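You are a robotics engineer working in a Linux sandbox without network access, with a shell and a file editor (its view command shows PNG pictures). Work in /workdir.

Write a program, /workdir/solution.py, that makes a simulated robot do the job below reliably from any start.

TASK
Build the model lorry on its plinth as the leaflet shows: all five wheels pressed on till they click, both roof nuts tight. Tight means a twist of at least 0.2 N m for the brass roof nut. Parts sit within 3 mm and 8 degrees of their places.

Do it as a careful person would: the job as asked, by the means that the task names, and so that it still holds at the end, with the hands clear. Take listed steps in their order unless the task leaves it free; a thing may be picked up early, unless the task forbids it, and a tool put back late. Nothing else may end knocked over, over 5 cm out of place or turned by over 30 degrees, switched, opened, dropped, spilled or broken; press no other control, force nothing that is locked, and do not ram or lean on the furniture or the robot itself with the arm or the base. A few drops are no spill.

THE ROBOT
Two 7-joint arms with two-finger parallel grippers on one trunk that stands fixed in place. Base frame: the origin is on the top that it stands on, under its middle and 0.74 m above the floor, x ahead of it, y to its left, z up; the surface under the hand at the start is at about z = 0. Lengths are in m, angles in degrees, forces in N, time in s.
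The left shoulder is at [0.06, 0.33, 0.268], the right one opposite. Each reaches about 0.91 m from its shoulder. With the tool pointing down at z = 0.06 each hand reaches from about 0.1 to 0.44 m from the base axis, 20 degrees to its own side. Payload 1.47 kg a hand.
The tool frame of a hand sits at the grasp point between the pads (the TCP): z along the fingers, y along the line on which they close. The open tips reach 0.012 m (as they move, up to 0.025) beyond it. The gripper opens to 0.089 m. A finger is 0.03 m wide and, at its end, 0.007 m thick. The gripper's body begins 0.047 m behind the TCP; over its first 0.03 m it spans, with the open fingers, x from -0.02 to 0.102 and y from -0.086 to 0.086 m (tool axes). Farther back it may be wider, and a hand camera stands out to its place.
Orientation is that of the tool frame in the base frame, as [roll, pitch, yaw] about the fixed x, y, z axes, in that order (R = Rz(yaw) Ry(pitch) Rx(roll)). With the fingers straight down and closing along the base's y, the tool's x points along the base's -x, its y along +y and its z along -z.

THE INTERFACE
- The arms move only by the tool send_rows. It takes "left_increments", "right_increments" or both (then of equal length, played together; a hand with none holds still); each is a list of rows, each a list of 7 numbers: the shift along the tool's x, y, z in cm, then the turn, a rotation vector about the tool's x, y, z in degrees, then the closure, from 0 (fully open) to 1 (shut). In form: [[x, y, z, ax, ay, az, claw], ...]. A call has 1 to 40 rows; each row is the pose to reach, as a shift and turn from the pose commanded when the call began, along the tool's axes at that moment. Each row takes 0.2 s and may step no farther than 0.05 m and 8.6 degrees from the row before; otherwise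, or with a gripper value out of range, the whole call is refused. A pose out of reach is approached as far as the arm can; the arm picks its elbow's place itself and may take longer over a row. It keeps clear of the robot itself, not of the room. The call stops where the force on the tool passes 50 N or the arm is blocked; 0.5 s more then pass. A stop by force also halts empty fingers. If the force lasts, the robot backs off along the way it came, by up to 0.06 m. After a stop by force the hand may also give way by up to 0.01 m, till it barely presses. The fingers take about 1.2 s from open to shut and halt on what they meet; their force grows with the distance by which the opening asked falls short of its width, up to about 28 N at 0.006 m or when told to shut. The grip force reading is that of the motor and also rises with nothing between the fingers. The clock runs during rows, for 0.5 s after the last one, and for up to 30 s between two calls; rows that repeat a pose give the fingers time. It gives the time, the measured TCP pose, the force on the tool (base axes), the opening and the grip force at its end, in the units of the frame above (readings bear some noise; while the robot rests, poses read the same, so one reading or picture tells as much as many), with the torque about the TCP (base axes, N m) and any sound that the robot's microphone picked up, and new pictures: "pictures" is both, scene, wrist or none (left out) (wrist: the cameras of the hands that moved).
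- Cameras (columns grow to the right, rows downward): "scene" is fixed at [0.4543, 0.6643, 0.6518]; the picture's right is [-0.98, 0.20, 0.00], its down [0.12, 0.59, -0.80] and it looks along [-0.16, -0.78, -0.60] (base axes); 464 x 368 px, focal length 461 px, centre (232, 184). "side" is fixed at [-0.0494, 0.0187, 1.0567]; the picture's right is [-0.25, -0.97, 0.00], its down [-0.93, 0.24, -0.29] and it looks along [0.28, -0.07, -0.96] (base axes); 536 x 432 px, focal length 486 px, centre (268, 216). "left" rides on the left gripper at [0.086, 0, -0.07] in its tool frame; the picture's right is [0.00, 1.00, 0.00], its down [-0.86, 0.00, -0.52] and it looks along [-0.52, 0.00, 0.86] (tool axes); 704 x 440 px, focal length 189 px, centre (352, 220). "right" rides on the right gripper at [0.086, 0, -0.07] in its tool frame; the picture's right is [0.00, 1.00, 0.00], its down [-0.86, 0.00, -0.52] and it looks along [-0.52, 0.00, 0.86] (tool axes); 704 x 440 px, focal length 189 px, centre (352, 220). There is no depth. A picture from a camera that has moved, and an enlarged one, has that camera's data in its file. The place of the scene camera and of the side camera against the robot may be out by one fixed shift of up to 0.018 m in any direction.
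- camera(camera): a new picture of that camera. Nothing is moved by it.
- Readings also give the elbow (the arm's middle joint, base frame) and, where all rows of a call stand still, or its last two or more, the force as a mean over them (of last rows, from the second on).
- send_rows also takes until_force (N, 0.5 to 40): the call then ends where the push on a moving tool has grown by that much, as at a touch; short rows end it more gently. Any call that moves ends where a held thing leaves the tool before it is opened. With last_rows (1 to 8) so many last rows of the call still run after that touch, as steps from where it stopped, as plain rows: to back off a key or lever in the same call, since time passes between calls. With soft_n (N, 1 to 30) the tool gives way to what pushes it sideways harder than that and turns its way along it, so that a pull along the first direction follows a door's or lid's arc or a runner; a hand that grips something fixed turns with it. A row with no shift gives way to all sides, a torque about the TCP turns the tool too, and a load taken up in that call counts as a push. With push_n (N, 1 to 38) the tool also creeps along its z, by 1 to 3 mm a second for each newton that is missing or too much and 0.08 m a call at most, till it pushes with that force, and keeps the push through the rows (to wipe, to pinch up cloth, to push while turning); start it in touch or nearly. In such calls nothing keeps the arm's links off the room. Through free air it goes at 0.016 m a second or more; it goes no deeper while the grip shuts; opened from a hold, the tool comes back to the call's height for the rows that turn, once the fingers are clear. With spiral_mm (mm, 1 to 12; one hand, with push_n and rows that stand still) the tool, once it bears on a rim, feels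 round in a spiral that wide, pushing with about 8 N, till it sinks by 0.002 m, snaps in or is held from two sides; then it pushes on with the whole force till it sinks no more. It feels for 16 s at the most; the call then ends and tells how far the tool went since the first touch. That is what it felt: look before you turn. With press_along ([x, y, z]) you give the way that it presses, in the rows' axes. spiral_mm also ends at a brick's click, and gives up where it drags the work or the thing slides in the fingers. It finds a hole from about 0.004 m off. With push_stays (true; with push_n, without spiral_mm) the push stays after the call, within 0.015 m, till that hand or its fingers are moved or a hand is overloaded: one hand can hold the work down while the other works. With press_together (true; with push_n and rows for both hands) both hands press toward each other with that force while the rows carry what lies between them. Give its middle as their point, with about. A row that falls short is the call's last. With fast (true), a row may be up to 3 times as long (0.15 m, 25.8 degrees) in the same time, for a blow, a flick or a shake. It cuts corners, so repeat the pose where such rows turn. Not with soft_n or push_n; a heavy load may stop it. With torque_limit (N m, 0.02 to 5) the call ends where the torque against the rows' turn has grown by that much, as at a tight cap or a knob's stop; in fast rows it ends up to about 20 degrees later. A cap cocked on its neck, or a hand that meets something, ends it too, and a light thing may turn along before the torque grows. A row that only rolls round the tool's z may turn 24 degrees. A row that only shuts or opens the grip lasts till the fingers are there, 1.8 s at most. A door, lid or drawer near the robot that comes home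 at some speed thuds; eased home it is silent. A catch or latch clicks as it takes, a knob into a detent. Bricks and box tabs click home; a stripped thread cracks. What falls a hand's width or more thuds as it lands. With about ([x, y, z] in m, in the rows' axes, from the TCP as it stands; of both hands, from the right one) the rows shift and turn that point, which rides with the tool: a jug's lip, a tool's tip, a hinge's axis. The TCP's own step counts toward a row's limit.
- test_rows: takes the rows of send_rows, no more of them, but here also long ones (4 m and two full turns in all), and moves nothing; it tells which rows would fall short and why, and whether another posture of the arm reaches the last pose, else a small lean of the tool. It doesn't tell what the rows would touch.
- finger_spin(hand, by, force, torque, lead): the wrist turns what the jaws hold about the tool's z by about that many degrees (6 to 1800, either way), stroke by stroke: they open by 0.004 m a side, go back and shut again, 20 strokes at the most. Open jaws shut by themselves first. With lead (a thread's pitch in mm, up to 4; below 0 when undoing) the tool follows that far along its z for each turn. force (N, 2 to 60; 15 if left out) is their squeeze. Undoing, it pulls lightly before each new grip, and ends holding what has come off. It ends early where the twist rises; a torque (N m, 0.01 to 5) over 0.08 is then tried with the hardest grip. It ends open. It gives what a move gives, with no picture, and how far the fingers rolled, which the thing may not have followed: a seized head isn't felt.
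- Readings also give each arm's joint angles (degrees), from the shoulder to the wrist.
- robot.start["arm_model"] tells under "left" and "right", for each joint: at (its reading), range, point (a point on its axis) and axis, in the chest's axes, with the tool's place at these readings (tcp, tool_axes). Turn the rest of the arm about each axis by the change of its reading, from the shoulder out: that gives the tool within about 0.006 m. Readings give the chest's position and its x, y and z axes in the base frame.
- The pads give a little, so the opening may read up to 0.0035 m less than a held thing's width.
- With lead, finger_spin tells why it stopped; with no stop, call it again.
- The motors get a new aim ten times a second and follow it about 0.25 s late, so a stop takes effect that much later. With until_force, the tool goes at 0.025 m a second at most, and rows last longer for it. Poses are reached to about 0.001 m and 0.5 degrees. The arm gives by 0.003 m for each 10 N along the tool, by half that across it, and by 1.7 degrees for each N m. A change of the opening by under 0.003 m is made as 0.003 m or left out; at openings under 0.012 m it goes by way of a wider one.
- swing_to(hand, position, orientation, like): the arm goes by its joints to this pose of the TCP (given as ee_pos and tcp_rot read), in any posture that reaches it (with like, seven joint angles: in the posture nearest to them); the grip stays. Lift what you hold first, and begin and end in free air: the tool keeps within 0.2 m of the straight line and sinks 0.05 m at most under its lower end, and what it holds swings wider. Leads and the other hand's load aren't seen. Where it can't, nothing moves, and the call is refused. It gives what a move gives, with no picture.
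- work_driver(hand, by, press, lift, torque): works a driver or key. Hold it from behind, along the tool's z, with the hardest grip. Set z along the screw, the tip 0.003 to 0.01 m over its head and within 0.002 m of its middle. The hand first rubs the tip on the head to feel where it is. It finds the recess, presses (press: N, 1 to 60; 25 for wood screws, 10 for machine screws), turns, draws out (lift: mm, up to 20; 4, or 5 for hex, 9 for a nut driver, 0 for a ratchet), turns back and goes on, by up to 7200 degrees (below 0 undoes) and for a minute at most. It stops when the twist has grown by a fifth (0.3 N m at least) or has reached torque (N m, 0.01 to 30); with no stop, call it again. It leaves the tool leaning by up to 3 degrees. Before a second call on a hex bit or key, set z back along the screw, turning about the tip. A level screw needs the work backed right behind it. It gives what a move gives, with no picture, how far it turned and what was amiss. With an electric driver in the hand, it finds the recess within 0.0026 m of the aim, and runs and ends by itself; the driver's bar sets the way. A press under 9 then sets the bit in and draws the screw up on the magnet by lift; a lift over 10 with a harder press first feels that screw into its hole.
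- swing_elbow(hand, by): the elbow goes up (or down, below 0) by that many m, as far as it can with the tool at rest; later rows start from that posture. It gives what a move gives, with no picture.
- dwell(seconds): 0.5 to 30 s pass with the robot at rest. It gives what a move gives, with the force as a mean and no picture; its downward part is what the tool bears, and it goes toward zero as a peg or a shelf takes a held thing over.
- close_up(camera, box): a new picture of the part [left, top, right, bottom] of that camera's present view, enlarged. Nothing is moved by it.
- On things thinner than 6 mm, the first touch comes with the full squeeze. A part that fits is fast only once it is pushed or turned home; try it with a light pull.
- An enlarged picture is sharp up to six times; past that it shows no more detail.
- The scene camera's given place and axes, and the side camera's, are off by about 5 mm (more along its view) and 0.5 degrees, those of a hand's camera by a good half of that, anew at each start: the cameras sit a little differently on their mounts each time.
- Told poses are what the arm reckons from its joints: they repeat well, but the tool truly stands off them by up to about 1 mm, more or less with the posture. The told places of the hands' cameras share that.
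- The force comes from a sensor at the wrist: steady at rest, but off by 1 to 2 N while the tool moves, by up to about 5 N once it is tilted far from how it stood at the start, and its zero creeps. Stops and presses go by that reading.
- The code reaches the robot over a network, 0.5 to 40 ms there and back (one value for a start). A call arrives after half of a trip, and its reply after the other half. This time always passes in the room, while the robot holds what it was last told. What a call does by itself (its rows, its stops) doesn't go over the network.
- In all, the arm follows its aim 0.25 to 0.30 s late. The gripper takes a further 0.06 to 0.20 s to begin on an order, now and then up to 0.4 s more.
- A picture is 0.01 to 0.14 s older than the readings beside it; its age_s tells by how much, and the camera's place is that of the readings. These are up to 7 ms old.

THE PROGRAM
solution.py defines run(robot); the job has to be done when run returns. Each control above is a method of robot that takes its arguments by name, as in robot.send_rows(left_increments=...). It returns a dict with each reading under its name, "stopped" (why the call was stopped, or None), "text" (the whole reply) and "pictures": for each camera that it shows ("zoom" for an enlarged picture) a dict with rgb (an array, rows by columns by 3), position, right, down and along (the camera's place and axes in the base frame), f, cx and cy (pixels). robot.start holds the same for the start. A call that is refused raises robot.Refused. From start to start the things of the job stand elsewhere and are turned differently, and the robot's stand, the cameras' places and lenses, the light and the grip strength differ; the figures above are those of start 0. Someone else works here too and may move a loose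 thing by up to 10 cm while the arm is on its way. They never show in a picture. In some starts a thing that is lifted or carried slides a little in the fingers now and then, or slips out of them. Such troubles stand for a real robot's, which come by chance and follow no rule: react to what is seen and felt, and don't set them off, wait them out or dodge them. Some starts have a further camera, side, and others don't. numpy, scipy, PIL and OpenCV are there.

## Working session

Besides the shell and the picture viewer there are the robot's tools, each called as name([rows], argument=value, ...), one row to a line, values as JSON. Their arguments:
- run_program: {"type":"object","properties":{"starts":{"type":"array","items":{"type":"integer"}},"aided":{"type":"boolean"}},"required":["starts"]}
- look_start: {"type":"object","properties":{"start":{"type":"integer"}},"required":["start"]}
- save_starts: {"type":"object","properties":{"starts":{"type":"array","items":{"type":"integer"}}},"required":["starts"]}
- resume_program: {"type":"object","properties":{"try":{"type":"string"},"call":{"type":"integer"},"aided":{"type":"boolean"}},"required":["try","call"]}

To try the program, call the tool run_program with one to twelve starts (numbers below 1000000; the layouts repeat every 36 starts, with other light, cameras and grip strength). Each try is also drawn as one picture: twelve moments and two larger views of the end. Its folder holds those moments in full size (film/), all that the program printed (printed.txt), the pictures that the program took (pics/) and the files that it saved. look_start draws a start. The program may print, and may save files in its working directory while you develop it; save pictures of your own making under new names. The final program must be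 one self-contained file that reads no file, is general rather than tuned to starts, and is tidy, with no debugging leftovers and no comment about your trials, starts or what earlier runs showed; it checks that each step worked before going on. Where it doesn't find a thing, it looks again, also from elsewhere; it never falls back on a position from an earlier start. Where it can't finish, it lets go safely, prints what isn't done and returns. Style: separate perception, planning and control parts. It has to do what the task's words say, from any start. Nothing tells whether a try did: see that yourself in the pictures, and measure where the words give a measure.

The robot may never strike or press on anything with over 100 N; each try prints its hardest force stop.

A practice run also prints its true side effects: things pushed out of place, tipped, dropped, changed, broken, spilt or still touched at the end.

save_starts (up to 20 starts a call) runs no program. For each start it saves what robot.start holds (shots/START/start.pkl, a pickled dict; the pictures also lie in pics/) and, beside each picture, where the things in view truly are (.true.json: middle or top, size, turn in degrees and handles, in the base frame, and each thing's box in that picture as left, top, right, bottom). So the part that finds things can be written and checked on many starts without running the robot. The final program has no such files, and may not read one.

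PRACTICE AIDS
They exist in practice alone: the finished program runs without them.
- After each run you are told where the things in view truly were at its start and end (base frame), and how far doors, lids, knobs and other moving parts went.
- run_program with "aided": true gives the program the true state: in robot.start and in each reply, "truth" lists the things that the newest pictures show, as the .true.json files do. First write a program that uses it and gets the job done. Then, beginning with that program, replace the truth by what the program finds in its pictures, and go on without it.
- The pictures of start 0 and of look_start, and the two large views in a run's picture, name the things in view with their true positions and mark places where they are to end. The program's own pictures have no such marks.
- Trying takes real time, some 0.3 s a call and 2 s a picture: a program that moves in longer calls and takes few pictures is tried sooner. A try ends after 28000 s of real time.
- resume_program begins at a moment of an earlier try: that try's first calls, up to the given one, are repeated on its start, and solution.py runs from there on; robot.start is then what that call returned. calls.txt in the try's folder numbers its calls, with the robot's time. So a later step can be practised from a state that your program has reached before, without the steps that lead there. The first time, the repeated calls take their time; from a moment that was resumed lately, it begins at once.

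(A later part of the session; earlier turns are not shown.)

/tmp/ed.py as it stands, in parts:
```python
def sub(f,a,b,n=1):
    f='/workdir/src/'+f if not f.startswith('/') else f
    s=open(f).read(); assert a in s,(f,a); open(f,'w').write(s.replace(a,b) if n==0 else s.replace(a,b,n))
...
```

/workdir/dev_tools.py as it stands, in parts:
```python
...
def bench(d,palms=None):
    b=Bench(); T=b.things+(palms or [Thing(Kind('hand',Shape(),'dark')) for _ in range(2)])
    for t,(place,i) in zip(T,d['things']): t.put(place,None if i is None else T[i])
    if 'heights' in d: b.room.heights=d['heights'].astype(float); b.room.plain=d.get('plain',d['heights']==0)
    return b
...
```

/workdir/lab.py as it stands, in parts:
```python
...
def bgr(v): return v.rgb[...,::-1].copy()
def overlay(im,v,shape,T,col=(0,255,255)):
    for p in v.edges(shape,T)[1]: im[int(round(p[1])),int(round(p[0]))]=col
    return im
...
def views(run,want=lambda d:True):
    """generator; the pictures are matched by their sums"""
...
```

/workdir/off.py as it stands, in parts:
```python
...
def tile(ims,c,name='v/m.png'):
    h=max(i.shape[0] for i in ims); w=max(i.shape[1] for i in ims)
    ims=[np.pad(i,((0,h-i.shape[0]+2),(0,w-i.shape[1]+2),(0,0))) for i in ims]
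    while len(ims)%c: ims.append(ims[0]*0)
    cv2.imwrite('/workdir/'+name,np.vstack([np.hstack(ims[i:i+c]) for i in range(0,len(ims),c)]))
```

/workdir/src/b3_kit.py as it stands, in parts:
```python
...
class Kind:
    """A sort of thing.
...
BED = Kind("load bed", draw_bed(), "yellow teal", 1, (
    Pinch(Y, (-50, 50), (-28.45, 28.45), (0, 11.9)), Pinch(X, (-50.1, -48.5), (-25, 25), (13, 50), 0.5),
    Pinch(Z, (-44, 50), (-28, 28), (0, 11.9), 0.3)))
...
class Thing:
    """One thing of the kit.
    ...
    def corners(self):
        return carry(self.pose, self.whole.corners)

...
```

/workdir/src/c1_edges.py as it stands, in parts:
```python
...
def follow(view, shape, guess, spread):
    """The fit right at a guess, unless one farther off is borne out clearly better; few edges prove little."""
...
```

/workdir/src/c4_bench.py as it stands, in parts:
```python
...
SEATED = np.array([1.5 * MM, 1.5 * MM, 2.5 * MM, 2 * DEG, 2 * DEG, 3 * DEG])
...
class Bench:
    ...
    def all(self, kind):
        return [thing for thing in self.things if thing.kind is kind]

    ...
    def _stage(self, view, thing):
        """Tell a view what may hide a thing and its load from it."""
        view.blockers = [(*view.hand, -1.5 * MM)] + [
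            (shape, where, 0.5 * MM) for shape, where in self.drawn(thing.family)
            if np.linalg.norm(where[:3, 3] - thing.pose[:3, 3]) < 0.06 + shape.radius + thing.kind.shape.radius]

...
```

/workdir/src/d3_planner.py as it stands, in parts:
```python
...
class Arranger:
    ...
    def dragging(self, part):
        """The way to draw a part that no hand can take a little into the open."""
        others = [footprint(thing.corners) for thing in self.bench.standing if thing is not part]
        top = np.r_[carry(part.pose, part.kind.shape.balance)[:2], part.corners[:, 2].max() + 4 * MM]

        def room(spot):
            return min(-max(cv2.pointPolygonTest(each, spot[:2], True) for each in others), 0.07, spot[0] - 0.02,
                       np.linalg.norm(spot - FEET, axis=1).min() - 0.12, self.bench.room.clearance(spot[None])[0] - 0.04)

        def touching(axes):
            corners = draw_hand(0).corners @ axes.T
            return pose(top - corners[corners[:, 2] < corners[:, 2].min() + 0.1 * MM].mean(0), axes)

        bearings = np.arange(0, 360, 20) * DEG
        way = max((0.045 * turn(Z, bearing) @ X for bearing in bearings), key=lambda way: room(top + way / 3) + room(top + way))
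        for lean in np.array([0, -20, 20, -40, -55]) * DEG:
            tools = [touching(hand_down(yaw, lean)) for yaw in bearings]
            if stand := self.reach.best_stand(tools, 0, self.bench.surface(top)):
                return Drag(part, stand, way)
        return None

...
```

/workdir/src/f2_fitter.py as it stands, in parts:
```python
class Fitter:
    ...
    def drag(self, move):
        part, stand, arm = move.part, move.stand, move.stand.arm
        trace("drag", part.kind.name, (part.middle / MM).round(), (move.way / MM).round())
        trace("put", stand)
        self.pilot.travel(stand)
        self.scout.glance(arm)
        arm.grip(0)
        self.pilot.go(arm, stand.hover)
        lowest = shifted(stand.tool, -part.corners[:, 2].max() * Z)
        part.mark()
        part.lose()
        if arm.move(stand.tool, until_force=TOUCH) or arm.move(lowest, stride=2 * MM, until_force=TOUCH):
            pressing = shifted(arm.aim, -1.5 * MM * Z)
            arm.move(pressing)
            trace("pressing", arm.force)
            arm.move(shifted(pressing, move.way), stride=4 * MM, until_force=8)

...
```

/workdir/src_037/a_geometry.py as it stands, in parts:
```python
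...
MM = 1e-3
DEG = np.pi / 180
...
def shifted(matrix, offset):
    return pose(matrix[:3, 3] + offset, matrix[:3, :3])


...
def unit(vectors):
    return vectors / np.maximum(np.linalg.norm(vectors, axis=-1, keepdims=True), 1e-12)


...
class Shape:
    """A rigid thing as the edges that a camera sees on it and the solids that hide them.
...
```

```bash
cd /workdir; cat src/b3_kit.py
```

```text
# ======================================================================================
# The parts and the leaflet's steps
# ======================================================================================

@dataclass(eq=False)
class Grasp:
    """The tool's pose in a part's frame, the width that the fingers close on, and how poor a hold that gives.

    Grasps of one family come from the same direction.
    """
    tool: np.ndarray
    width: float
    flaw: float = 0.0
    family: tuple = ()


@dataclass(eq=False)
class Pinch:
    """A box in a part (mm) on whose faces the fingers can close along an axis, and what speaks against doing so."""
    closing: np.ndarray
    xs: tuple
    ys: tuple
    zs: tuple
    flaw: float = 0.0

    LEANS = np.arange(-60, 61, 15) * DEG
    RISES = np.array([-11, -8, -5, 1.6, 2.6, 4.5, 7.5, 11, 15, 20, 26]) * MM

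    def bearings(self):
        """Each way of coming at the box: the side that is taken for its bottom, and the tool's axes."""
        across = np.roll(self.closing, 1), np.roll(self.closing, 2)
        for side, sign, lean, flip in itertools.product(across, (-1, 1), self.LEANS, (-1, 1)):
            fingers = turn(self.closing, lean) @ (sign * side)
            yield sign * side, np.transpose([np.cross(flip * self.closing, fingers), flip * self.closing, fingers])

    def grasps(self, down, axes, shape):
        """The grasps of one bearing, with the pads' leading corners at several heights and places along the box."""
        low, high = np.transpose([self.xs, self.ys, self.zs]) * MM
        width, middle, along = (high - low) @ self.closing, (low + high) / 2, np.cross(self.closing, down)
        half = (high - low) / 2 * (1 - self.closing)
        face = middle + list(itertools.product(*(np.linspace(-size, size, round(size / MM) + 1) for size in half)))
        corner = axes @ [PAD * np.sign(np.round(axes[:, 0] @ down, 6)), 0, tip_reach(width)]
        slides = np.arange(-26, 27) * 2.5 * MM
        underneath = (shape.corners @ down).max() - middle @ down - half @ np.abs(down)
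        for rise in np.unique(np.maximum(self.RISES, 1.6 * MM - underneath)):
            places = middle + (half @ np.abs(down) - rise) * down - corner + slides[:, None] * along
            x, _, z = np.moveaxis((face - places[:, None]) @ axes - tip_reach(width) * Z, -1, 0)
            inset = np.minimum(PAD - np.abs(x), np.minimum(-z, PAD_LENGTH + z))
            shares = (inset > 0) / np.maximum((inset > 0).sum(1, keepdims=True), 1)
            patch = shares @ face
            size = np.sqrt(np.abs(shares @ (face**2).sum(1) - (patch**2).sum(1)))
            lever = np.linalg.norm((patch - shape.balance) * (1 - self.closing), axis=1)
            flaws = (0.6 * np.exp(-np.maximum(inset.max(1), 0) / (4 * MM)) + 0.5 * np.exp(-size / (3 * MM))
                     + 8 * lever + 0.5 * np.abs(slides) + self.flaw)
            for index in range(flaws.argmin() % 3, len(slides), 3):
                if inset[index].max() > 0.8 * MM:
                    yield Grasp(pose(places[index], axes), width, flaws[index], (self, *axes.round(3).ravel()))


@dataclass(eq=False)
class Kind:
    """A sort of thing.

    turns counts the turns about its z that leave it as it was, and a reversible one may be turned over as well.
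    up is the direction in it that points up on the lorry.
    """
    name: str
    shape: Shape
    colours: str
    turns: int = 1
    pinches: tuple = ()
    reversible: bool = False
    up: tuple = (0, 0, 1)

    @cached_property
    def twins(self):
        return np.array([pose(rotation=turn(Z, 2 * np.pi * index / self.turns) @ turn(X, over * np.pi))
                         for over in range(1 + self.reversible) for index in range(self.turns)])

    def nearest(self, where, other):
        """Of a pose's twins, the one that is turned least from another pose."""
        twins = where @ self.twins
        return twins[np.einsum("nij,ij->n", twins[:, :3, :3], other[:3, :3]).argmax()]

    def unlike(self, directions, others, angle):
        """Whether no twin turns some directions into any of the others."""
        turned = self.twins[:, :3, :3] @ directions
        return all(np.abs(turned - other).max((1, 2)).min() > angle for other in others)

    @cached_property
    def rests(self):
        """The ways in which it can lie on the table, the right way up first."""
        downs = []
        for down in self.shape.footings:
            if self.unlike(down[:, None], downs, 12 * DEG):
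                downs.append(down[:, None])
        return sorted((self.resting(upending(down.ravel())) for down in downs), key=self.uprightness, reverse=True)

    @cached_property
    def attitudes(self):
        """Its rests, and ways of being tilted that are spread evenly between them."""
        downs = [-rest[2, :3, None] for rest in self.rests]
        for down in unit(np.array([each for each in itertools.product(range(-4, 5), repeat=3) if any(each)])):
            if self.unlike(down[:, None], downs, 17 * DEG):
                downs.append(down[:, None])
        return [self.resting(upending(down.ravel())) for down in downs]

    @cached_property
    def tips(self):
        """Ways of standing it on an edge from which it falls the right way up."""
        def height(axis, tilt):
            return carry(self.resting(turn(axis, tilt * DEG) @ self.rests[0][:3, :3]), self.shape.balance)[2]

        return [self.resting(turn(axis, tilt * DEG) @ self.rests[0][:3, :3]) for tilt in (30, 60) for axis in (X, Y, -X, -Y)
                if np.diff([height(axis, angle) for angle in range(0, tilt + 11, 10)]).min() > 0]

    @cached_property
    def doubles(self):
        """The turns about its bulk, other than its twins, that leave it looking much the same."""
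        bulk = max(self.shape.hulls, key=lambda hull: ConvexHull(hull).volume)
        middle, size = (bulk.min(0) + bulk.max(0)) / 2, np.ptp(self.shape.corners, axis=0)
        found = [np.eye(3)]
        for over, quarter in itertools.product((0, 1), range(2 if abs(size[0] - size[1]) < 2 * MM else 1)):
            axes = turn(Z, quarter * np.pi / 2) @ turn(X, over * np.pi)
            if self.unlike(axes, found, DEG):
                found.append(axes)
        return [pose(middle, axes) @ pose(-middle) for axes in found[1:]]

    def uprightness(self, where):
        return ((where @ self.twins)[:, 2, :3] @ self.up).max()

    def resting(self, axes):
        return pose(-(self.shape.corners @ axes[2]).min() * Z, axes)

    def levelled(self, where):
        """A pose put flat on the table, if it is all but that."""
        for rest, twin in itertools.product(self.rests, self.twins):
            off = (rest @ twin)[2] - where[2]
            if np.linalg.norm(off[:3]) < 3 * DEG and abs(off[3]) < 5 * MM:
                return slid(rest @ twin, where)
        return where

    @cached_property
    def grasps(self):
        found = []
        for pinch in self.pinches:
            bearings = []
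            for down, axes in pinch.bearings():
                if self.unlike(np.c_[down, axes], bearings, DEG):
                    bearings.append(np.c_[down, axes])
                    found += pinch.grasps(down, axes, self.shape)
        return found


CHASSIS = Kind("chassis", draw_chassis(), "purple yellow", 1, (Pinch(Y, (-60, 60), (-31.75, 31.75), (-17, 0)),))
WHEEL_RACK = Kind("wheel rack", draw_rack(66, 40, 12), "yellow", 2, (Pinch(Y, (-60, 60), (-40, 40), (0, 12)),))
BOARD_RACK = Kind("board rack", draw_rack(46, 49.7, 16), "yellow")
WHEEL = Kind("wheel", draw_wheel(), "dark", 24, reversible=True, up=(0, 1, 0), pinches=(
    Pinch(X, (-21.65, 21.65), (0, 0), (-6, 6)), Pinch(Z, (-13, 13), (-13, 13), (-6.5, 6.5), 0.9)))
CLOCKWORK = Kind("clockwork unit", draw_clockwork(), "dark", 2, (
    Pinch(Y, (-16, 16), (-16.9, 16.9), (0, 24)), Pinch(X, (-16.9, 16.9), (-16, 16), (0, 24), 0.2)))
RADIATOR = Kind("radiator", draw_radiator(), "yellow pale", 2, (
    Pinch(Y, (-4.6, 4.6), (-22, 22), (0, 37)), Pinch(X, (-5.45, 5.45), (-21, 21), (0, 37), 0.2)))
BONNET = Kind("bonnet", draw_bonnet(), "teal", 2, (
    Pinch(Y, (-19.5, 19.5), (-20, 20), (0, 31)), Pinch(X, (-19.5, 19.5), (-20, 20), (29.5, 31), 0.3)))
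STEERING_WHEEL = Kind("steering wheel", draw_steering_wheel(), "dark", 24, reversible=True, pinches=(
    Pinch(X, (-13, 13), (0, 0), (-4.5, 4.5)), Pinch(Z, (-8, 8), (-8, 8), (-4.5, 4.5), 0.3)))
SEAT = Kind("seat", draw_seat(), "red", 1, (
    Pinch(Y, (-11, 11), (-19, 19), (0, 15)), Pinch(Y, (6, 11), (-19, 19), (0, 39)),
    Pinch(X, (5.1, 12), (-18, 18), (17, 39), 0.3), Pinch(X, (-12, 12), (-18, 18), (0, 15), 0.3),
    Pinch(Z, (-11, 3), (-18, 18), (0, 16), 0.3)))
BED = Kind("load bed", draw_bed(), "yellow teal", 1, (
    Pinch(Y, (-50, 50), (-28.45, 28.45), (0, 11.9)), Pinch(X, (-50.1, -48.5), (-25, 25), (13, 50), 0.5),
    Pinch(Z, (-44, 50), (-28, 28), (0, 11.9), 0.3)))
TAILBOARD = Kind("tailboard", draw_board(4), "pale yellow", 2, (
    Pinch(Y, (-12.7, 12.7), (-3.3, 3.3), (0, 23.6)), Pinch(X, (-25.4, 25.4), (-0.75, 0.75), (0, 25), 0.5)))
SIDEBOARD = Kind("sideboard", draw_board(6), "teal yellow", 2, (
    Pinch(Y, (-21, 21), (-0.75, 0.75), (0, 25)), Pinch(X, (-38.1, 38.1), (-0.75, 0.75), (0, 25), 0.5)))
ROOF = Kind("roof", draw_roof(), "pale yellow", 2, (
    Pinch(Y, (-38, 38), (-28, 28), (0, 10)), Pinch(X, (-38.1, 38.1), (-28, 28), (8.5, 10), 0.3)))
NUT = Kind("nut", draw_nut(), "yellow pale", 24, (
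    Pinch(X, (-12.1, 12.1), (0, 0), (3, 13)), Pinch(Z, (-4, 4), (-4, 4), (0, 13), 0.3)))
BASES = (CHASSIS, WHEEL_RACK, BOARD_RACK)
KIT = (*BASES, CLOCKWORK, RADIATOR, BONNET, STEERING_WHEEL, SEAT, BED, ROOF, NUT, NUT)


@dataclass(eq=False)
class Place:
    """Where a kind of part goes on the kind that bears it, or on the table.

    It goes in along a way; it meets its pins at entry, and is let go while still short of home (mm).
    """
    kind: Kind
    bearer: Kind | None
    spot: tuple
    entry: float = 10.0
    axes: np.ndarray = field(default_factory=lambda: np.eye(3))
    way: np.ndarray = field(default_factory=lambda: Z)
    short: float = 0.0

    def pose(self, out=0.0):
        return pose(np.multiply(self.spot, MM) + out * self.way, self.axes)

    @property
    def threaded(self):
        return self.kind is NUT and self.bearer is CHASSIS

    @property
    def rough(self):
        """Whether the part is left to find its own rest on the table."""
        return self.short and not self.bearer


ON_EDGE = turn(X, 90 * DEG)
CROSSWISE = turn(Z, 90 * DEG)
SLOTS = (
    *(Place(WHEEL, WHEEL_RACK, (x, y, 25.5), 9, ON_EDGE) for x in (-38, 38) for y in (-23, 23)),
    *(Place(SIDEBOARD, BOARD_RACK, (0, y, 16)) for y in (-36, 0)),
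    Place(TAILBOARD, BOARD_RACK, (0, 36, 16)),
)
LEAFLET = (
    *(Place(WHEEL, CHASSIS, (x, side * 41.4, AXLE_LEVEL), 14, ON_EDGE, side * Y, 5.5) for x in AXLES for side in (-1, 1)),
    Place(CLOCKWORK, CHASSIS, (-83, 0, 0)),
    Place(RADIATOR, CHASSIS, (-109.5, 0, 0)),
    Place(BONNET, CHASSIS, (-83, 0, 0), 40),
    Place(STEERING_WHEEL, CHASSIS, (-44, 0, 36.5), 9, short=1.5),
    Place(SEAT, CHASSIS, (-8.1, 0, 0)),
    Place(BED, CHASSIS, (63.5, 0, 0)),
    Place(TAILBOARD, BED, (44, 0, 11.9), axes=CROSSWISE),
    *(Place(SIDEBOARD, BED, (-6, side * 23, 11.9)) for side in (-1, 1)),
    Place(ROOF, CHASSIS, (-27, 0, 58), 11, CROSSWISE),
    *(Place(NUT, CHASSIS, (x, y, 68), 9, short=6) for x, y in PILLARS),
)


class Thing:
    """One thing of the kit.

    Its mounting is its pose on what bears it, or in the base frame; None while it is lost.
    Its anchor is the mounting that it was put in, before any picture had a say.
    Its haunts are mountings and bearers at which it is worth looking for it then.
    """

    def __init__(self, kind):
        self.kind = kind
        self.mounting = self.anchor = None
        self.bearer = None
        self.load = []
        self.last_seen = None
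        self.haunts = []
        self.sought = False

    def put(self, mounting, bearer=None):
        if self.bearer:
            self.bearer.load.remove(self)
        if bearer:
            bearer.load.append(self)
        self.mounting, self.anchor, self.bearer = mounting, mounting, bearer

    def hand_to(self, bearer):
        """Let another thing, or the table, bear it where it is."""
        self.put(inverse(bearer.pose) @ self.pose if bearer else self.pose, bearer)

    def lose(self):
        self.last_seen, self.sought = self.pose, False
        self.put(None)

    def mark(self):
        self.haunts = [(self.mounting, self.bearer)]

    @property
    def stray(self):
        """Whether it is a part that has been lost once and is not in or on anything that holds it."""
        return self.last_seen is not None and not self.bearer and self.kind not in BASES

    @property
    def root(self):
        return self.bearer.root if self.bearer else self

    @property
    def family(self):
        return [self] + [member for thing in self.load for member in thing.family]

    @property
    def pose(self):
        return self.bearer.pose @ self.mounting if self.bearer else self.mounting

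    @pose.setter
    def pose(self, where):
        self.mounting = inverse(self.bearer.pose) @ where if self.bearer else where

    @property
    def middle(self):
        return carry(self.pose, self.kind.shape.middle)

    @property
    def corners(self):
        return carry(self.pose, self.whole.corners)

    @property
    def whole(self):
        """Its shape with all that it bears."""
        borne = [(thing.whole, thing.mounting) for thing in self.load]
        return Group([(self.kind.shape, np.eye(4)), *borne]) if borne else self.kind.shape
```

```bash
cd /workdir; python - <<'E'
from ed import *
sub('f2_fitter.py',"lowest = shifted(stand.tool, -part.corners[:, 2].max() * Z)","lowest = shifted(stand.tool, -(part.corners[:, 2].max() + 5 * MM) * Z)")
sub('d3_planner.py',"""        for lean in np.array([0, -20, 20, -40, -55]) * DEG:
            tools = [touching""","""        top = top + 0.6 * ((part.corners - top) @ unit(way)).max() * unit(way)
        for lean in np.array([0, -20, 20, -40, -55]) * DEG:
            tools = [touching""")
E
./mk.sh exp/j0.py
cat > exp/t2.py <<'E'
from lab import *
import dev_tools as D
run=sys.argv[1]; calls=[int(a) for a in sys.argv[2:]]
V=views(run,lambda d:d['call'] in calls); ims=[]
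for v in V:
    im=(255*(bgr(v)/255.)**.75).astype(np.uint8)
    palms=[Thing(Kind('hand',Shape(),'dark')) for _ in range(2)]; b=D.bench(v.d['state'],palms)
    t=b.all(BED)[0]
    b._stage(v,t); f=follow(v,t.whole,t.pose,SEATED); print(v.d['call'],f.support,f.count)
    overlay(im,v,t.kind.shape,f.pose); ims.append(im)
tile(ims,2)
E
OMP_NUM_THREADS=1 timeout 300 python -m exp.t2 037_start77 419 448 464 488
```

```text
419 0.6669488370537288 653
448 0.612691843624868 480
464 0.7149596297137635 654
488 0.6265572445408845 811
```

View /workdir/v/m.png

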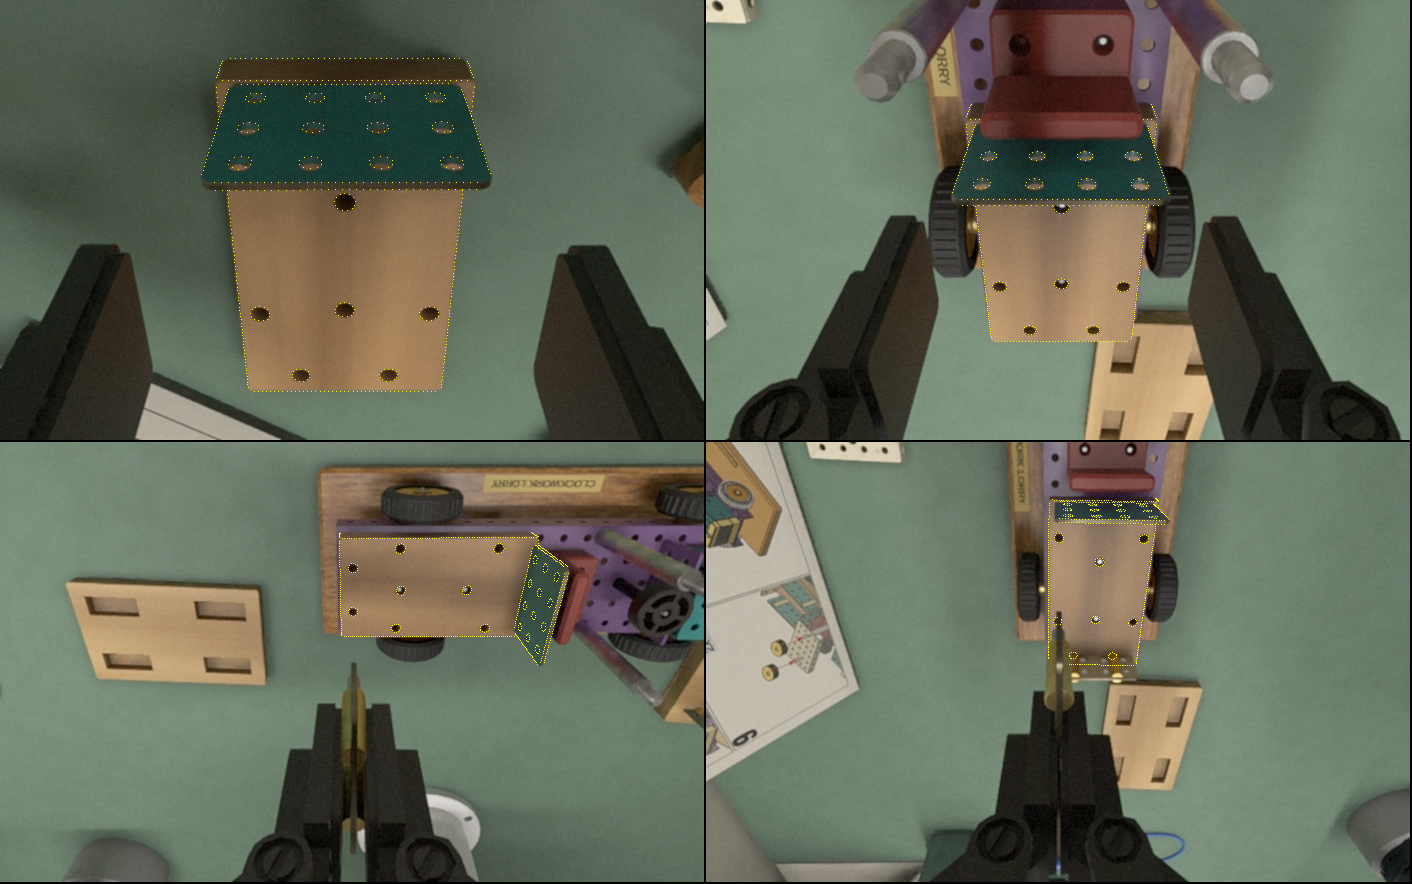

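```bash
cd /workdir; rm -rf src_039; cp -r src src_039
```

```text
(no output)
```

run_program(starts=[300,301,302,303,304,305])

```text
start 300: the program ran to its end; ended at 983 s after 707 calls; force stops 0; side effects: none; picture: runs/039_start300/film.png
truly, at the start (base frame, m): lorry chassis middle [0.279, -0.066, 0.067], turned -139.0 degrees; small clockwork unit middle [0.448, 0.226, 0.019], turned 164.0 degrees; teal bonnet middle [0.074, 0.075, 0.016], turned -91.0 degrees; brass radiator middle [0.561, 0.203, 0.021], turned 15.0 degrees; red cab seat middle [0.308, 0.295, 0.02], turned -35.0 degrees; cream cab roof middle [0.475, 0.025, 0.005], turned -86.0 degrees; wooden load bed middle [0.447, -0.293, 0.025], turned 113.0 degrees; teal sideboard middle [0.252, -0.256, 0.024], turned -111.0 degrees; teal sideboard middle [0.286, -0.268, 0.024], turned -111.0 degrees; cream tailboard middle [0.319, -0.281, 0.024], turned -111.0 degrees; lorry wheel middle [0.305, 0.198, 0.026], turned -106.0 degrees; lorry wheel middle [0.284, 0.125, 0.026], turned -106.0 degrees; lorry wheel middle [0.349, 0.186, 0.026], turned -106.0 degrees; lorry wheel middle [0.328, 0.113, 0.026], turned -106.0 degrees; steering wheel middle [0.648, 0.27, 0.005], turned 150.0 degrees; brass roof nut middle [0.578, -0.364, 0.007], turned -142.0 degrees
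truly, at the end (base frame, m): lorry chassis middle [0.278, -0.067, 0.067], turned -139.0 degrees; small clockwork unit middle [0.34, -0.012, 0.075], turned 41.0 degrees; teal bonnet middle [0.341, -0.012, 0.072], turned -139.0 degrees; brass radiator middle [0.36, 0.005, 0.077], turned -139.0 degrees; red cab seat middle [0.283, -0.062, 0.076], turned -139.0 degrees; cream cab roof middle [0.298, -0.05, 0.119], turned -49.0 degrees; wooden load bed middle [0.229, -0.109, 0.081], turned -138.0 degrees; teal sideboard middle [0.218, -0.088, 0.076], turned -139.0 degrees; teal sideboard middle [0.249, -0.123, 0.076], turned -138.0 degrees; cream tailboard middle [0.197, -0.138, 0.076], turned -49.0 degrees; lorry wheel middle [0.313, 0.019, 0.045], turned 41.0 degrees; lorry wheel middle [0.198, -0.082, 0.045], turned 41.0 degrees; lorry wheel middle [0.367, -0.044, 0.045], turned 41.0 degrees; lorry wheel middle [0.252, -0.145, 0.045], turned -139.0 degrees; steering wheel middle [0.311, -0.038, 0.093], turned -109.0 degrees; brass roof nut middle [0.281, -0.03, 0.13], turned 163.0 degrees
The lorry is built.

start 301: the program ran to its end; ended at 2544 s after 1793 calls; force stops 0; side effects: none; picture: runs/039_start301/film.png
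truly, at the start (base frame, m): lorry chassis middle [0.36, -0.05, 0.067], turned -90.0 degrees; small clockwork unit middle [0.185, 0.314, 0.019], turned 128.0 degrees; teal bonnet middle [0.22, 0.031, 0.016], turned -29.0 degrees; brass radiator middle [0.328, 0.159, 0.021], turned 116.0 degrees; red cab seat middle [0.421, 0.133, 0.02], turned -63.0 degrees; cream cab roof middle [0.553, -0.407, 0.005], turned -69.0 degrees; wooden load bed middle [0.335, -0.273, 0.025], turned -94.0 degrees; teal sideboard middle [0.183, -0.224, 0.024], turned -84.0 degrees; teal sideboard middle [0.218, -0.22, 0.024], turned -84.0 degrees; cream tailboard middle [0.254, -0.216, 0.024], turned -84.0 degrees; lorry wheel middle [0.151, 0.201, 0.026], turned -127.0 degrees; lorry wheel middle [0.106, 0.14, 0.026], turned -127.0 degrees; lorry wheel middle [0.188, 0.173, 0.026], turned -127.0 degrees; lorry wheel middle [0.143, 0.112, 0.026], turned -127.0 degrees; steering wheel middle [0.374, 0.272, 0.005], turned -79.0 degrees; brass roof nut middle [0.563, -0.326, 0.007], turned 137.0 degrees
truly, at the end (base frame, m): lorry chassis middle [0.354, -0.052, 0.067], turned -92.0 degrees; small clockwork unit middle [0.357, 0.031, 0.075], turned -92.0 degrees; teal bonnet middle [0.358, 0.031, 0.072], turned -92.0 degrees; brass radiator middle [0.358, 0.058, 0.077], turned 88.0 degrees; red cab seat middle [0.354, -0.043, 0.076], turned -92.0 degrees; cream cab roof middle [0.355, -0.025, 0.119], turned -3.0 degrees; wooden load bed middle [0.352, -0.115, 0.081], turned -92.0 degrees; teal sideboard middle [0.376, -0.11, 0.076], turned -92.0 degrees; teal sideboard middle [0.33, -0.108, 0.076], turned -92.0 degrees; cream tailboard middle [0.351, -0.159, 0.076], turned -2.0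 degrees; lorry wheel middle [0.31, -0.12, 0.045], turned -92.0 degrees; lorry wheel middle [0.393, -0.123, 0.045], turned -92.0 degrees; lorry wheel middle [0.398, 0.03, 0.045], turned -92.0 degrees; lorry wheel middle [0.315, 0.033, 0.045], turned 88.0 degrees; steering wheel middle [0.355, -0.008, 0.093], turned -6.0 degrees; brass roof nut middle [0.328, 0.031, 0.072], turned -87.0 degrees
At the wheel: the wheel slipped from the right hand.
At the nut: the nut slipped from the right hand.
At the nut: the nut slipped from the right hand.
At the nut: the nut is not where it was.
At the nut: the nut does not go in.
At the nut: the nut slipped from the right hand.
At the nut: the nut is not where it was.
At the nut: the nut has been moved.
At the nut: the right hand did not arrive: stopped in row 2 (right hand): the force on the tool changed by as much as was asked; the commanded pose now lies on the row's line, as far along as the tool got.
At the nut: the nut does not go in.
At the nut: the nut does not go in.
At the nut: the nut slipped from the left hand.
At the nut: the nut is not where it was.
At the nut: the nut is not where it was.
At the nut: the left hand cannot get down there.
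At the nut: the left hand cannot get down there.
At the nut: the nut slipped from the left hand.
At the nut: the nut is not where it was.
At the nut: the nut lies another way than it seemed.
At the nut: the fingers missed the nut.
At the nut: the fingers missed the nut.
Not done: nut, nut.

start 302: the program ran to its end; ended at 1034 s after 692 calls; force stops 0; side effects: none; picture: runs/039_start302/film.png
truly, at the start (base frame, m): lorry chassis middle [0.193, -0.121, 0.067], turned 167.0 degrees; small clockwork unit middle [0.384, -0.234, 0.019], turned -35.0 degrees; teal bonnet middle [0.206, 0.037, 0.016], turned 86.0 degrees; brass radiator middle [0.378, -0.153, 0.021], turned 42.0 degrees; red cab seat middle [0.479, 0.156, 0.02], turned 86.0 degrees; cream cab roof middle [0.4, -0.031, 0.005], turned 16.0 degrees; wooden load bed middle [0.467, -0.224, 0.025], turned -78.0 degrees; teal sideboard middle [0.235, -0.438, 0.024], turned -63.0 degrees; teal sideboard middle [0.267, -0.422, 0.024], turned -63.0 degrees; cream tailboard middle [0.299, -0.405, 0.024], turned -63.0 degrees; lorry wheel middle [0.301, 0.15, 0.026], turned -64.0 degrees; lorry wheel middle [0.334, 0.081, 0.026], turned -64.0 degrees; lorry wheel middle [0.343, 0.17, 0.026], turned -64.0 degrees; lorry wheel middle [0.375, 0.101, 0.026], turned -64.0 degrees; steering wheel middle [0.504, 0.108, 0.005], turned -120.0 degrees; brass roof nut middle [0.388, -0.51, 0.007], turned -103.0 degrees
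truly, at the end (base frame, m): lorry chassis middle [0.213, -0.08, 0.067], turned 152.0 degrees; small clockwork unit middle [0.286, -0.12, 0.075], turned -28.0 degrees; teal bonnet middle [0.286, -0.121, 0.072], turned 152.0 degrees; brass radiator middle [0.309, -0.132, 0.077], turned -28.0 degrees; red cab seat middle [0.22, -0.084, 0.076], turned 152.0 degrees; cream cab roof middle [0.237, -0.092, 0.119], turned 61.0 degrees; wooden load bed middle [0.157, -0.049, 0.081], turned 152.0 degrees; teal sideboard middle [0.151, -0.072, 0.076], turned 152.0 degrees; teal sideboard middle [0.174, -0.032, 0.076], turned -28.0 degrees; cream tailboard middle [0.118, -0.029, 0.076], turned 62.0 degrees; lorry wheel middle [0.306, -0.083, 0.045], turned 152.0 degrees; lorry wheel middle [0.171, -0.01, 0.045], turned -28.0 degrees; lorry wheel middle [0.266, -0.156, 0.045], turned -28.0 degrees; lorry wheel middle [0.132, -0.083, 0.045], turned -28.0 degrees; steering wheel middle [0.252, -0.101, 0.093], turned -164.0 degrees; brass roof nut middle [0.249, -0.07, 0.13], turned 90.0 degrees
At the nut: the fingers missed the nut.
The lorry is built.

start 303: the program ran to its end; ended at 1125 s after 756 calls; force stops 0; side effects: none; picture: runs/039_start303/film.png
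truly, at the start (base frame, m): lorry chassis middle [0.21, 0.0, 0.067], turned -90.0 degrees; small clockwork unit middle [0.028, 0.209, 0.019], turned 90.0 degrees; teal bonnet middle [-0.04, 0.112, 0.016], turned 179.0 degrees; brass radiator middle [0.405, 0.32, 0.021], turned 36.0 degrees; red cab seat middle [0.068, 0.064, 0.02], turned 119.0 degrees; cream cab roof middle [0.333, 0.033, 0.005], turned -98.0 degrees; wooden load bed middle [0.256, -0.402, 0.025], turned -59.0 degrees; teal sideboard middle [0.173, -0.264, 0.024], turned -81.0 degrees; teal sideboard middle [0.209, -0.258, 0.024], turned -81.0 degrees; cream tailboard middle [0.244, -0.252, 0.024], turned -81.0 degrees; lorry wheel middle [0.222, 0.317, 0.026], turned -104.0 degrees; lorry wheel middle [0.204, 0.243, 0.026], turned -104.0 degrees; lorry wheel middle [0.267, 0.305, 0.026], turned -104.0 degrees; lorry wheel middle [0.248, 0.232, 0.026], turned -104.0 degrees; steering wheel middle [0.306, 0.159, 0.005], turned 55.0 degrees; brass roof nut middle [0.316, -0.131, 0.007], turned 28.0 degrees
truly, at the end (base frame, m): lorry chassis middle [0.21, 0.0, 0.067], turned -90.0 degrees; small clockwork unit middle [0.21, 0.084, 0.075], turned 90.0 degrees; teal bonnet middle [0.21, 0.083, 0.072], turned 90.0 degrees; brass radiator middle [0.21, 0.11, 0.077], turned 90.0 degrees; red cab seat middle [0.21, 0.008, 0.076], turned -90.0 degrees; cream cab roof middle [0.21, 0.027, 0.119], turned -180.0 degrees; wooden load bed middle [0.21, -0.063, 0.081], turned -90.0 degrees; teal sideboard middle [0.233, -0.058, 0.076], turned -90.0 degrees; teal sideboard middle [0.187, -0.058, 0.076], turned -90.0 degrees; cream tailboard middle [0.21, -0.107, 0.076], turned 0.0 degrees; lorry wheel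 middle [0.252, -0.069, 0.045], turned -90.0 degrees; lorry wheel middle [0.169, -0.07, 0.045], turned -90.0 degrees; lorry wheel middle [0.251, 0.084, 0.045], turned -90.0 degrees; lorry wheel middle [0.168, 0.083, 0.045], turned 90.0 degrees; steering wheel middle [0.21, 0.044, 0.093], turned 54.0 degrees; brass roof nut middle [0.184, 0.027, 0.13], turned -125.0 degrees
At the bonnet: the right hand cannot get down there.
The lorry is built.

start 304: the program ran to its end; ended at 1350 s after 985 calls; force stops 0; side effects: none; picture: runs/039_start304/film.png
truly, at the start (base frame, m): lorry chassis middle [0.165, 0.037, 0.067], turned -89.0 degrees; small clockwork unit middle [0.261, 0.304, 0.019], turned 144.0 degrees; teal bonnet middle [0.418, -0.062, 0.016], turned 113.0 degrees; brass radiator middle [0.282, 0.195, 0.021], turned -81.0 degrees; red cab seat middle [0.494, 0.081, 0.02], turned -157.0 degrees; cream cab roof middle [0.346, 0.054, 0.005], turned -21.0 degrees; wooden load bed middle [0.11, -0.183, 0.025], turned 114.0 degrees; teal sideboard middle [0.326, -0.303, 0.024], turned -84.0 degrees; teal sideboard middle [0.362, -0.299, 0.024], turned -84.0 degrees; cream tailboard middle [0.398, -0.295, 0.024], turned -84.0 degrees; lorry wheel middle [0.348, 0.234, 0.026], turned -81.0 degrees; lorry wheel middle [0.359, 0.159, 0.026], turned -81.0 degrees; lorry wheel middle [0.393, 0.241, 0.026], turned -81.0 degrees; lorry wheel middle [0.405, 0.166, 0.026], turned -81.0 degrees; steering wheel middle [0.392, -0.125, 0.005], turned -137.0 degrees; brass roof nut middle [0.491, -0.083, 0.007], turned -68.0 degrees
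truly, at the end (base frame, m): lorry chassis middle [0.186, 0.034, 0.067], turned -89.0 degrees; small clockwork unit middle [0.184, 0.118, 0.075], turned -89.0 degrees; teal bonnet middle [0.185, 0.118, 0.072], turned 91.0 degrees; brass radiator middle [0.184, 0.143, 0.077], turned 91.0 degrees; red cab seat middle [0.186, 0.042, 0.076], turned -88.0 degrees; cream cab roof middle [0.185, 0.061, 0.119], turned 1.0 degrees; wooden load bed middle [0.187, -0.029, 0.081], turned -89.0 degrees; teal sideboard middle [0.165, -0.024, 0.076], turned -89.0 degrees; teal sideboard middle [0.211, -0.024, 0.076], turned -89.0 degrees; cream tailboard middle [0.188, -0.073, 0.076], turned -179.0 degrees; lorry wheel middle [0.229, -0.035, 0.045], turned -89.0 degrees; lorry wheel middle [0.225, 0.118, 0.045], turned 91.0 degrees; lorry wheel middle [0.146, -0.036, 0.045], turned -89.0 degrees; lorry wheel middle [0.142, 0.117, 0.045], turned 91.0 degrees; steering wheel middle [0.185, 0.078, 0.093], turned 179.0 degrees; brass roof nut middle [0.159, 0.061, 0.13], turned -39.0 degrees
At the bonnet: the bonnet slipped from the right hand.
At the bonnet: the bonnet slipped from the right hand.
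At the seat: the seat does not go in.
At the seat: the seat does not go in.
At the seat: the seat does not go in.
The lorry is built.

start 305: the program ran to its end; ended at 967 s after 683 calls; force stops 0; side effects: none; picture: runs/039_start305/film.png
truly, at the start (base frame, m): lorry chassis middle [0.385, -0.077, 0.067], turned -94.0 degrees; small clockwork unit middle [0.214, -0.066, 0.019], turned 54.0 degrees; teal bonnet middle [0.496, -0.012, 0.016], turned -105.0 degrees; brass radiator middle [0.079, 0.057, 0.021], turned -73.0 degrees; red cab seat middle [0.279, 0.028, 0.02], turned 17.0 degrees; cream cab roof middle [0.456, 0.12, 0.005], turned 105.0 degrees; wooden load bed middle [0.101, -0.111, 0.025], turned 96.0 degrees; teal sideboard middle [0.259, -0.317, 0.024], turned -86.0 degrees; teal sideboard middle [0.295, -0.315, 0.024], turned -86.0 degrees; cream tailboard middle [0.331, -0.312, 0.024], turned -86.0 degrees; lorry wheel middle [0.253, 0.268, 0.026], turned -99.0 degrees; lorry wheel middle [0.241, 0.193, 0.026], turned -99.0 degrees; lorry wheel middle [0.298, 0.262, 0.026], turned -99.0 degrees; lorry wheel middle [0.287, 0.186, 0.026], turned -99.0 degrees; steering wheel middle [0.492, -0.165, 0.005], turned -88.0 degrees; brass roof nut middle [0.651, -0.32, 0.007], turned -89.0 degrees
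truly, at the end (base frame, m): lorry chassis middle [0.385, -0.077, 0.067], turned -94.0 degrees; small clockwork unit middle [0.391, 0.006, 0.075], turned 87.0 degrees; teal bonnet middle [0.391, 0.006, 0.072], turned -94.0 degrees; brass radiator middle [0.393, 0.032, 0.077], turned -94.0 degrees; red cab seat middle [0.386, -0.07, 0.076], turned -93.0 degrees; cream cab roof middle [0.388, -0.051, 0.119], turned -3.0 degrees; wooden load bed middle [0.382, -0.141, 0.081], turned -95.0 degrees; teal sideboard middle [0.359, -0.133, 0.076], turned -95.0 degrees; teal sideboard middle [0.405, -0.137, 0.076], turned -95.0 degrees; cream tailboard middle [0.378, -0.184, 0.076], turned -5.0 degrees; lorry wheel middle [0.422, -0.15, 0.045], turned -94.0 degrees; lorry wheel middle [0.432, 0.003, 0.045], turned -94.0 degrees; lorry wheel middle [0.34, -0.145, 0.045], turned -94.0 degrees; lorry wheel middle [0.349, 0.008, 0.045], turned 86.0 degrees; steering wheel middle [0.388, -0.033, 0.093], turned -62.0 degrees; brass roof nut middle [0.413, -0.052, 0.13], turned 174.0 degrees
At the load bed: the left hand cannot get down there.
At the load bed: the left hand cannot get down there.
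The lorry is built.
```

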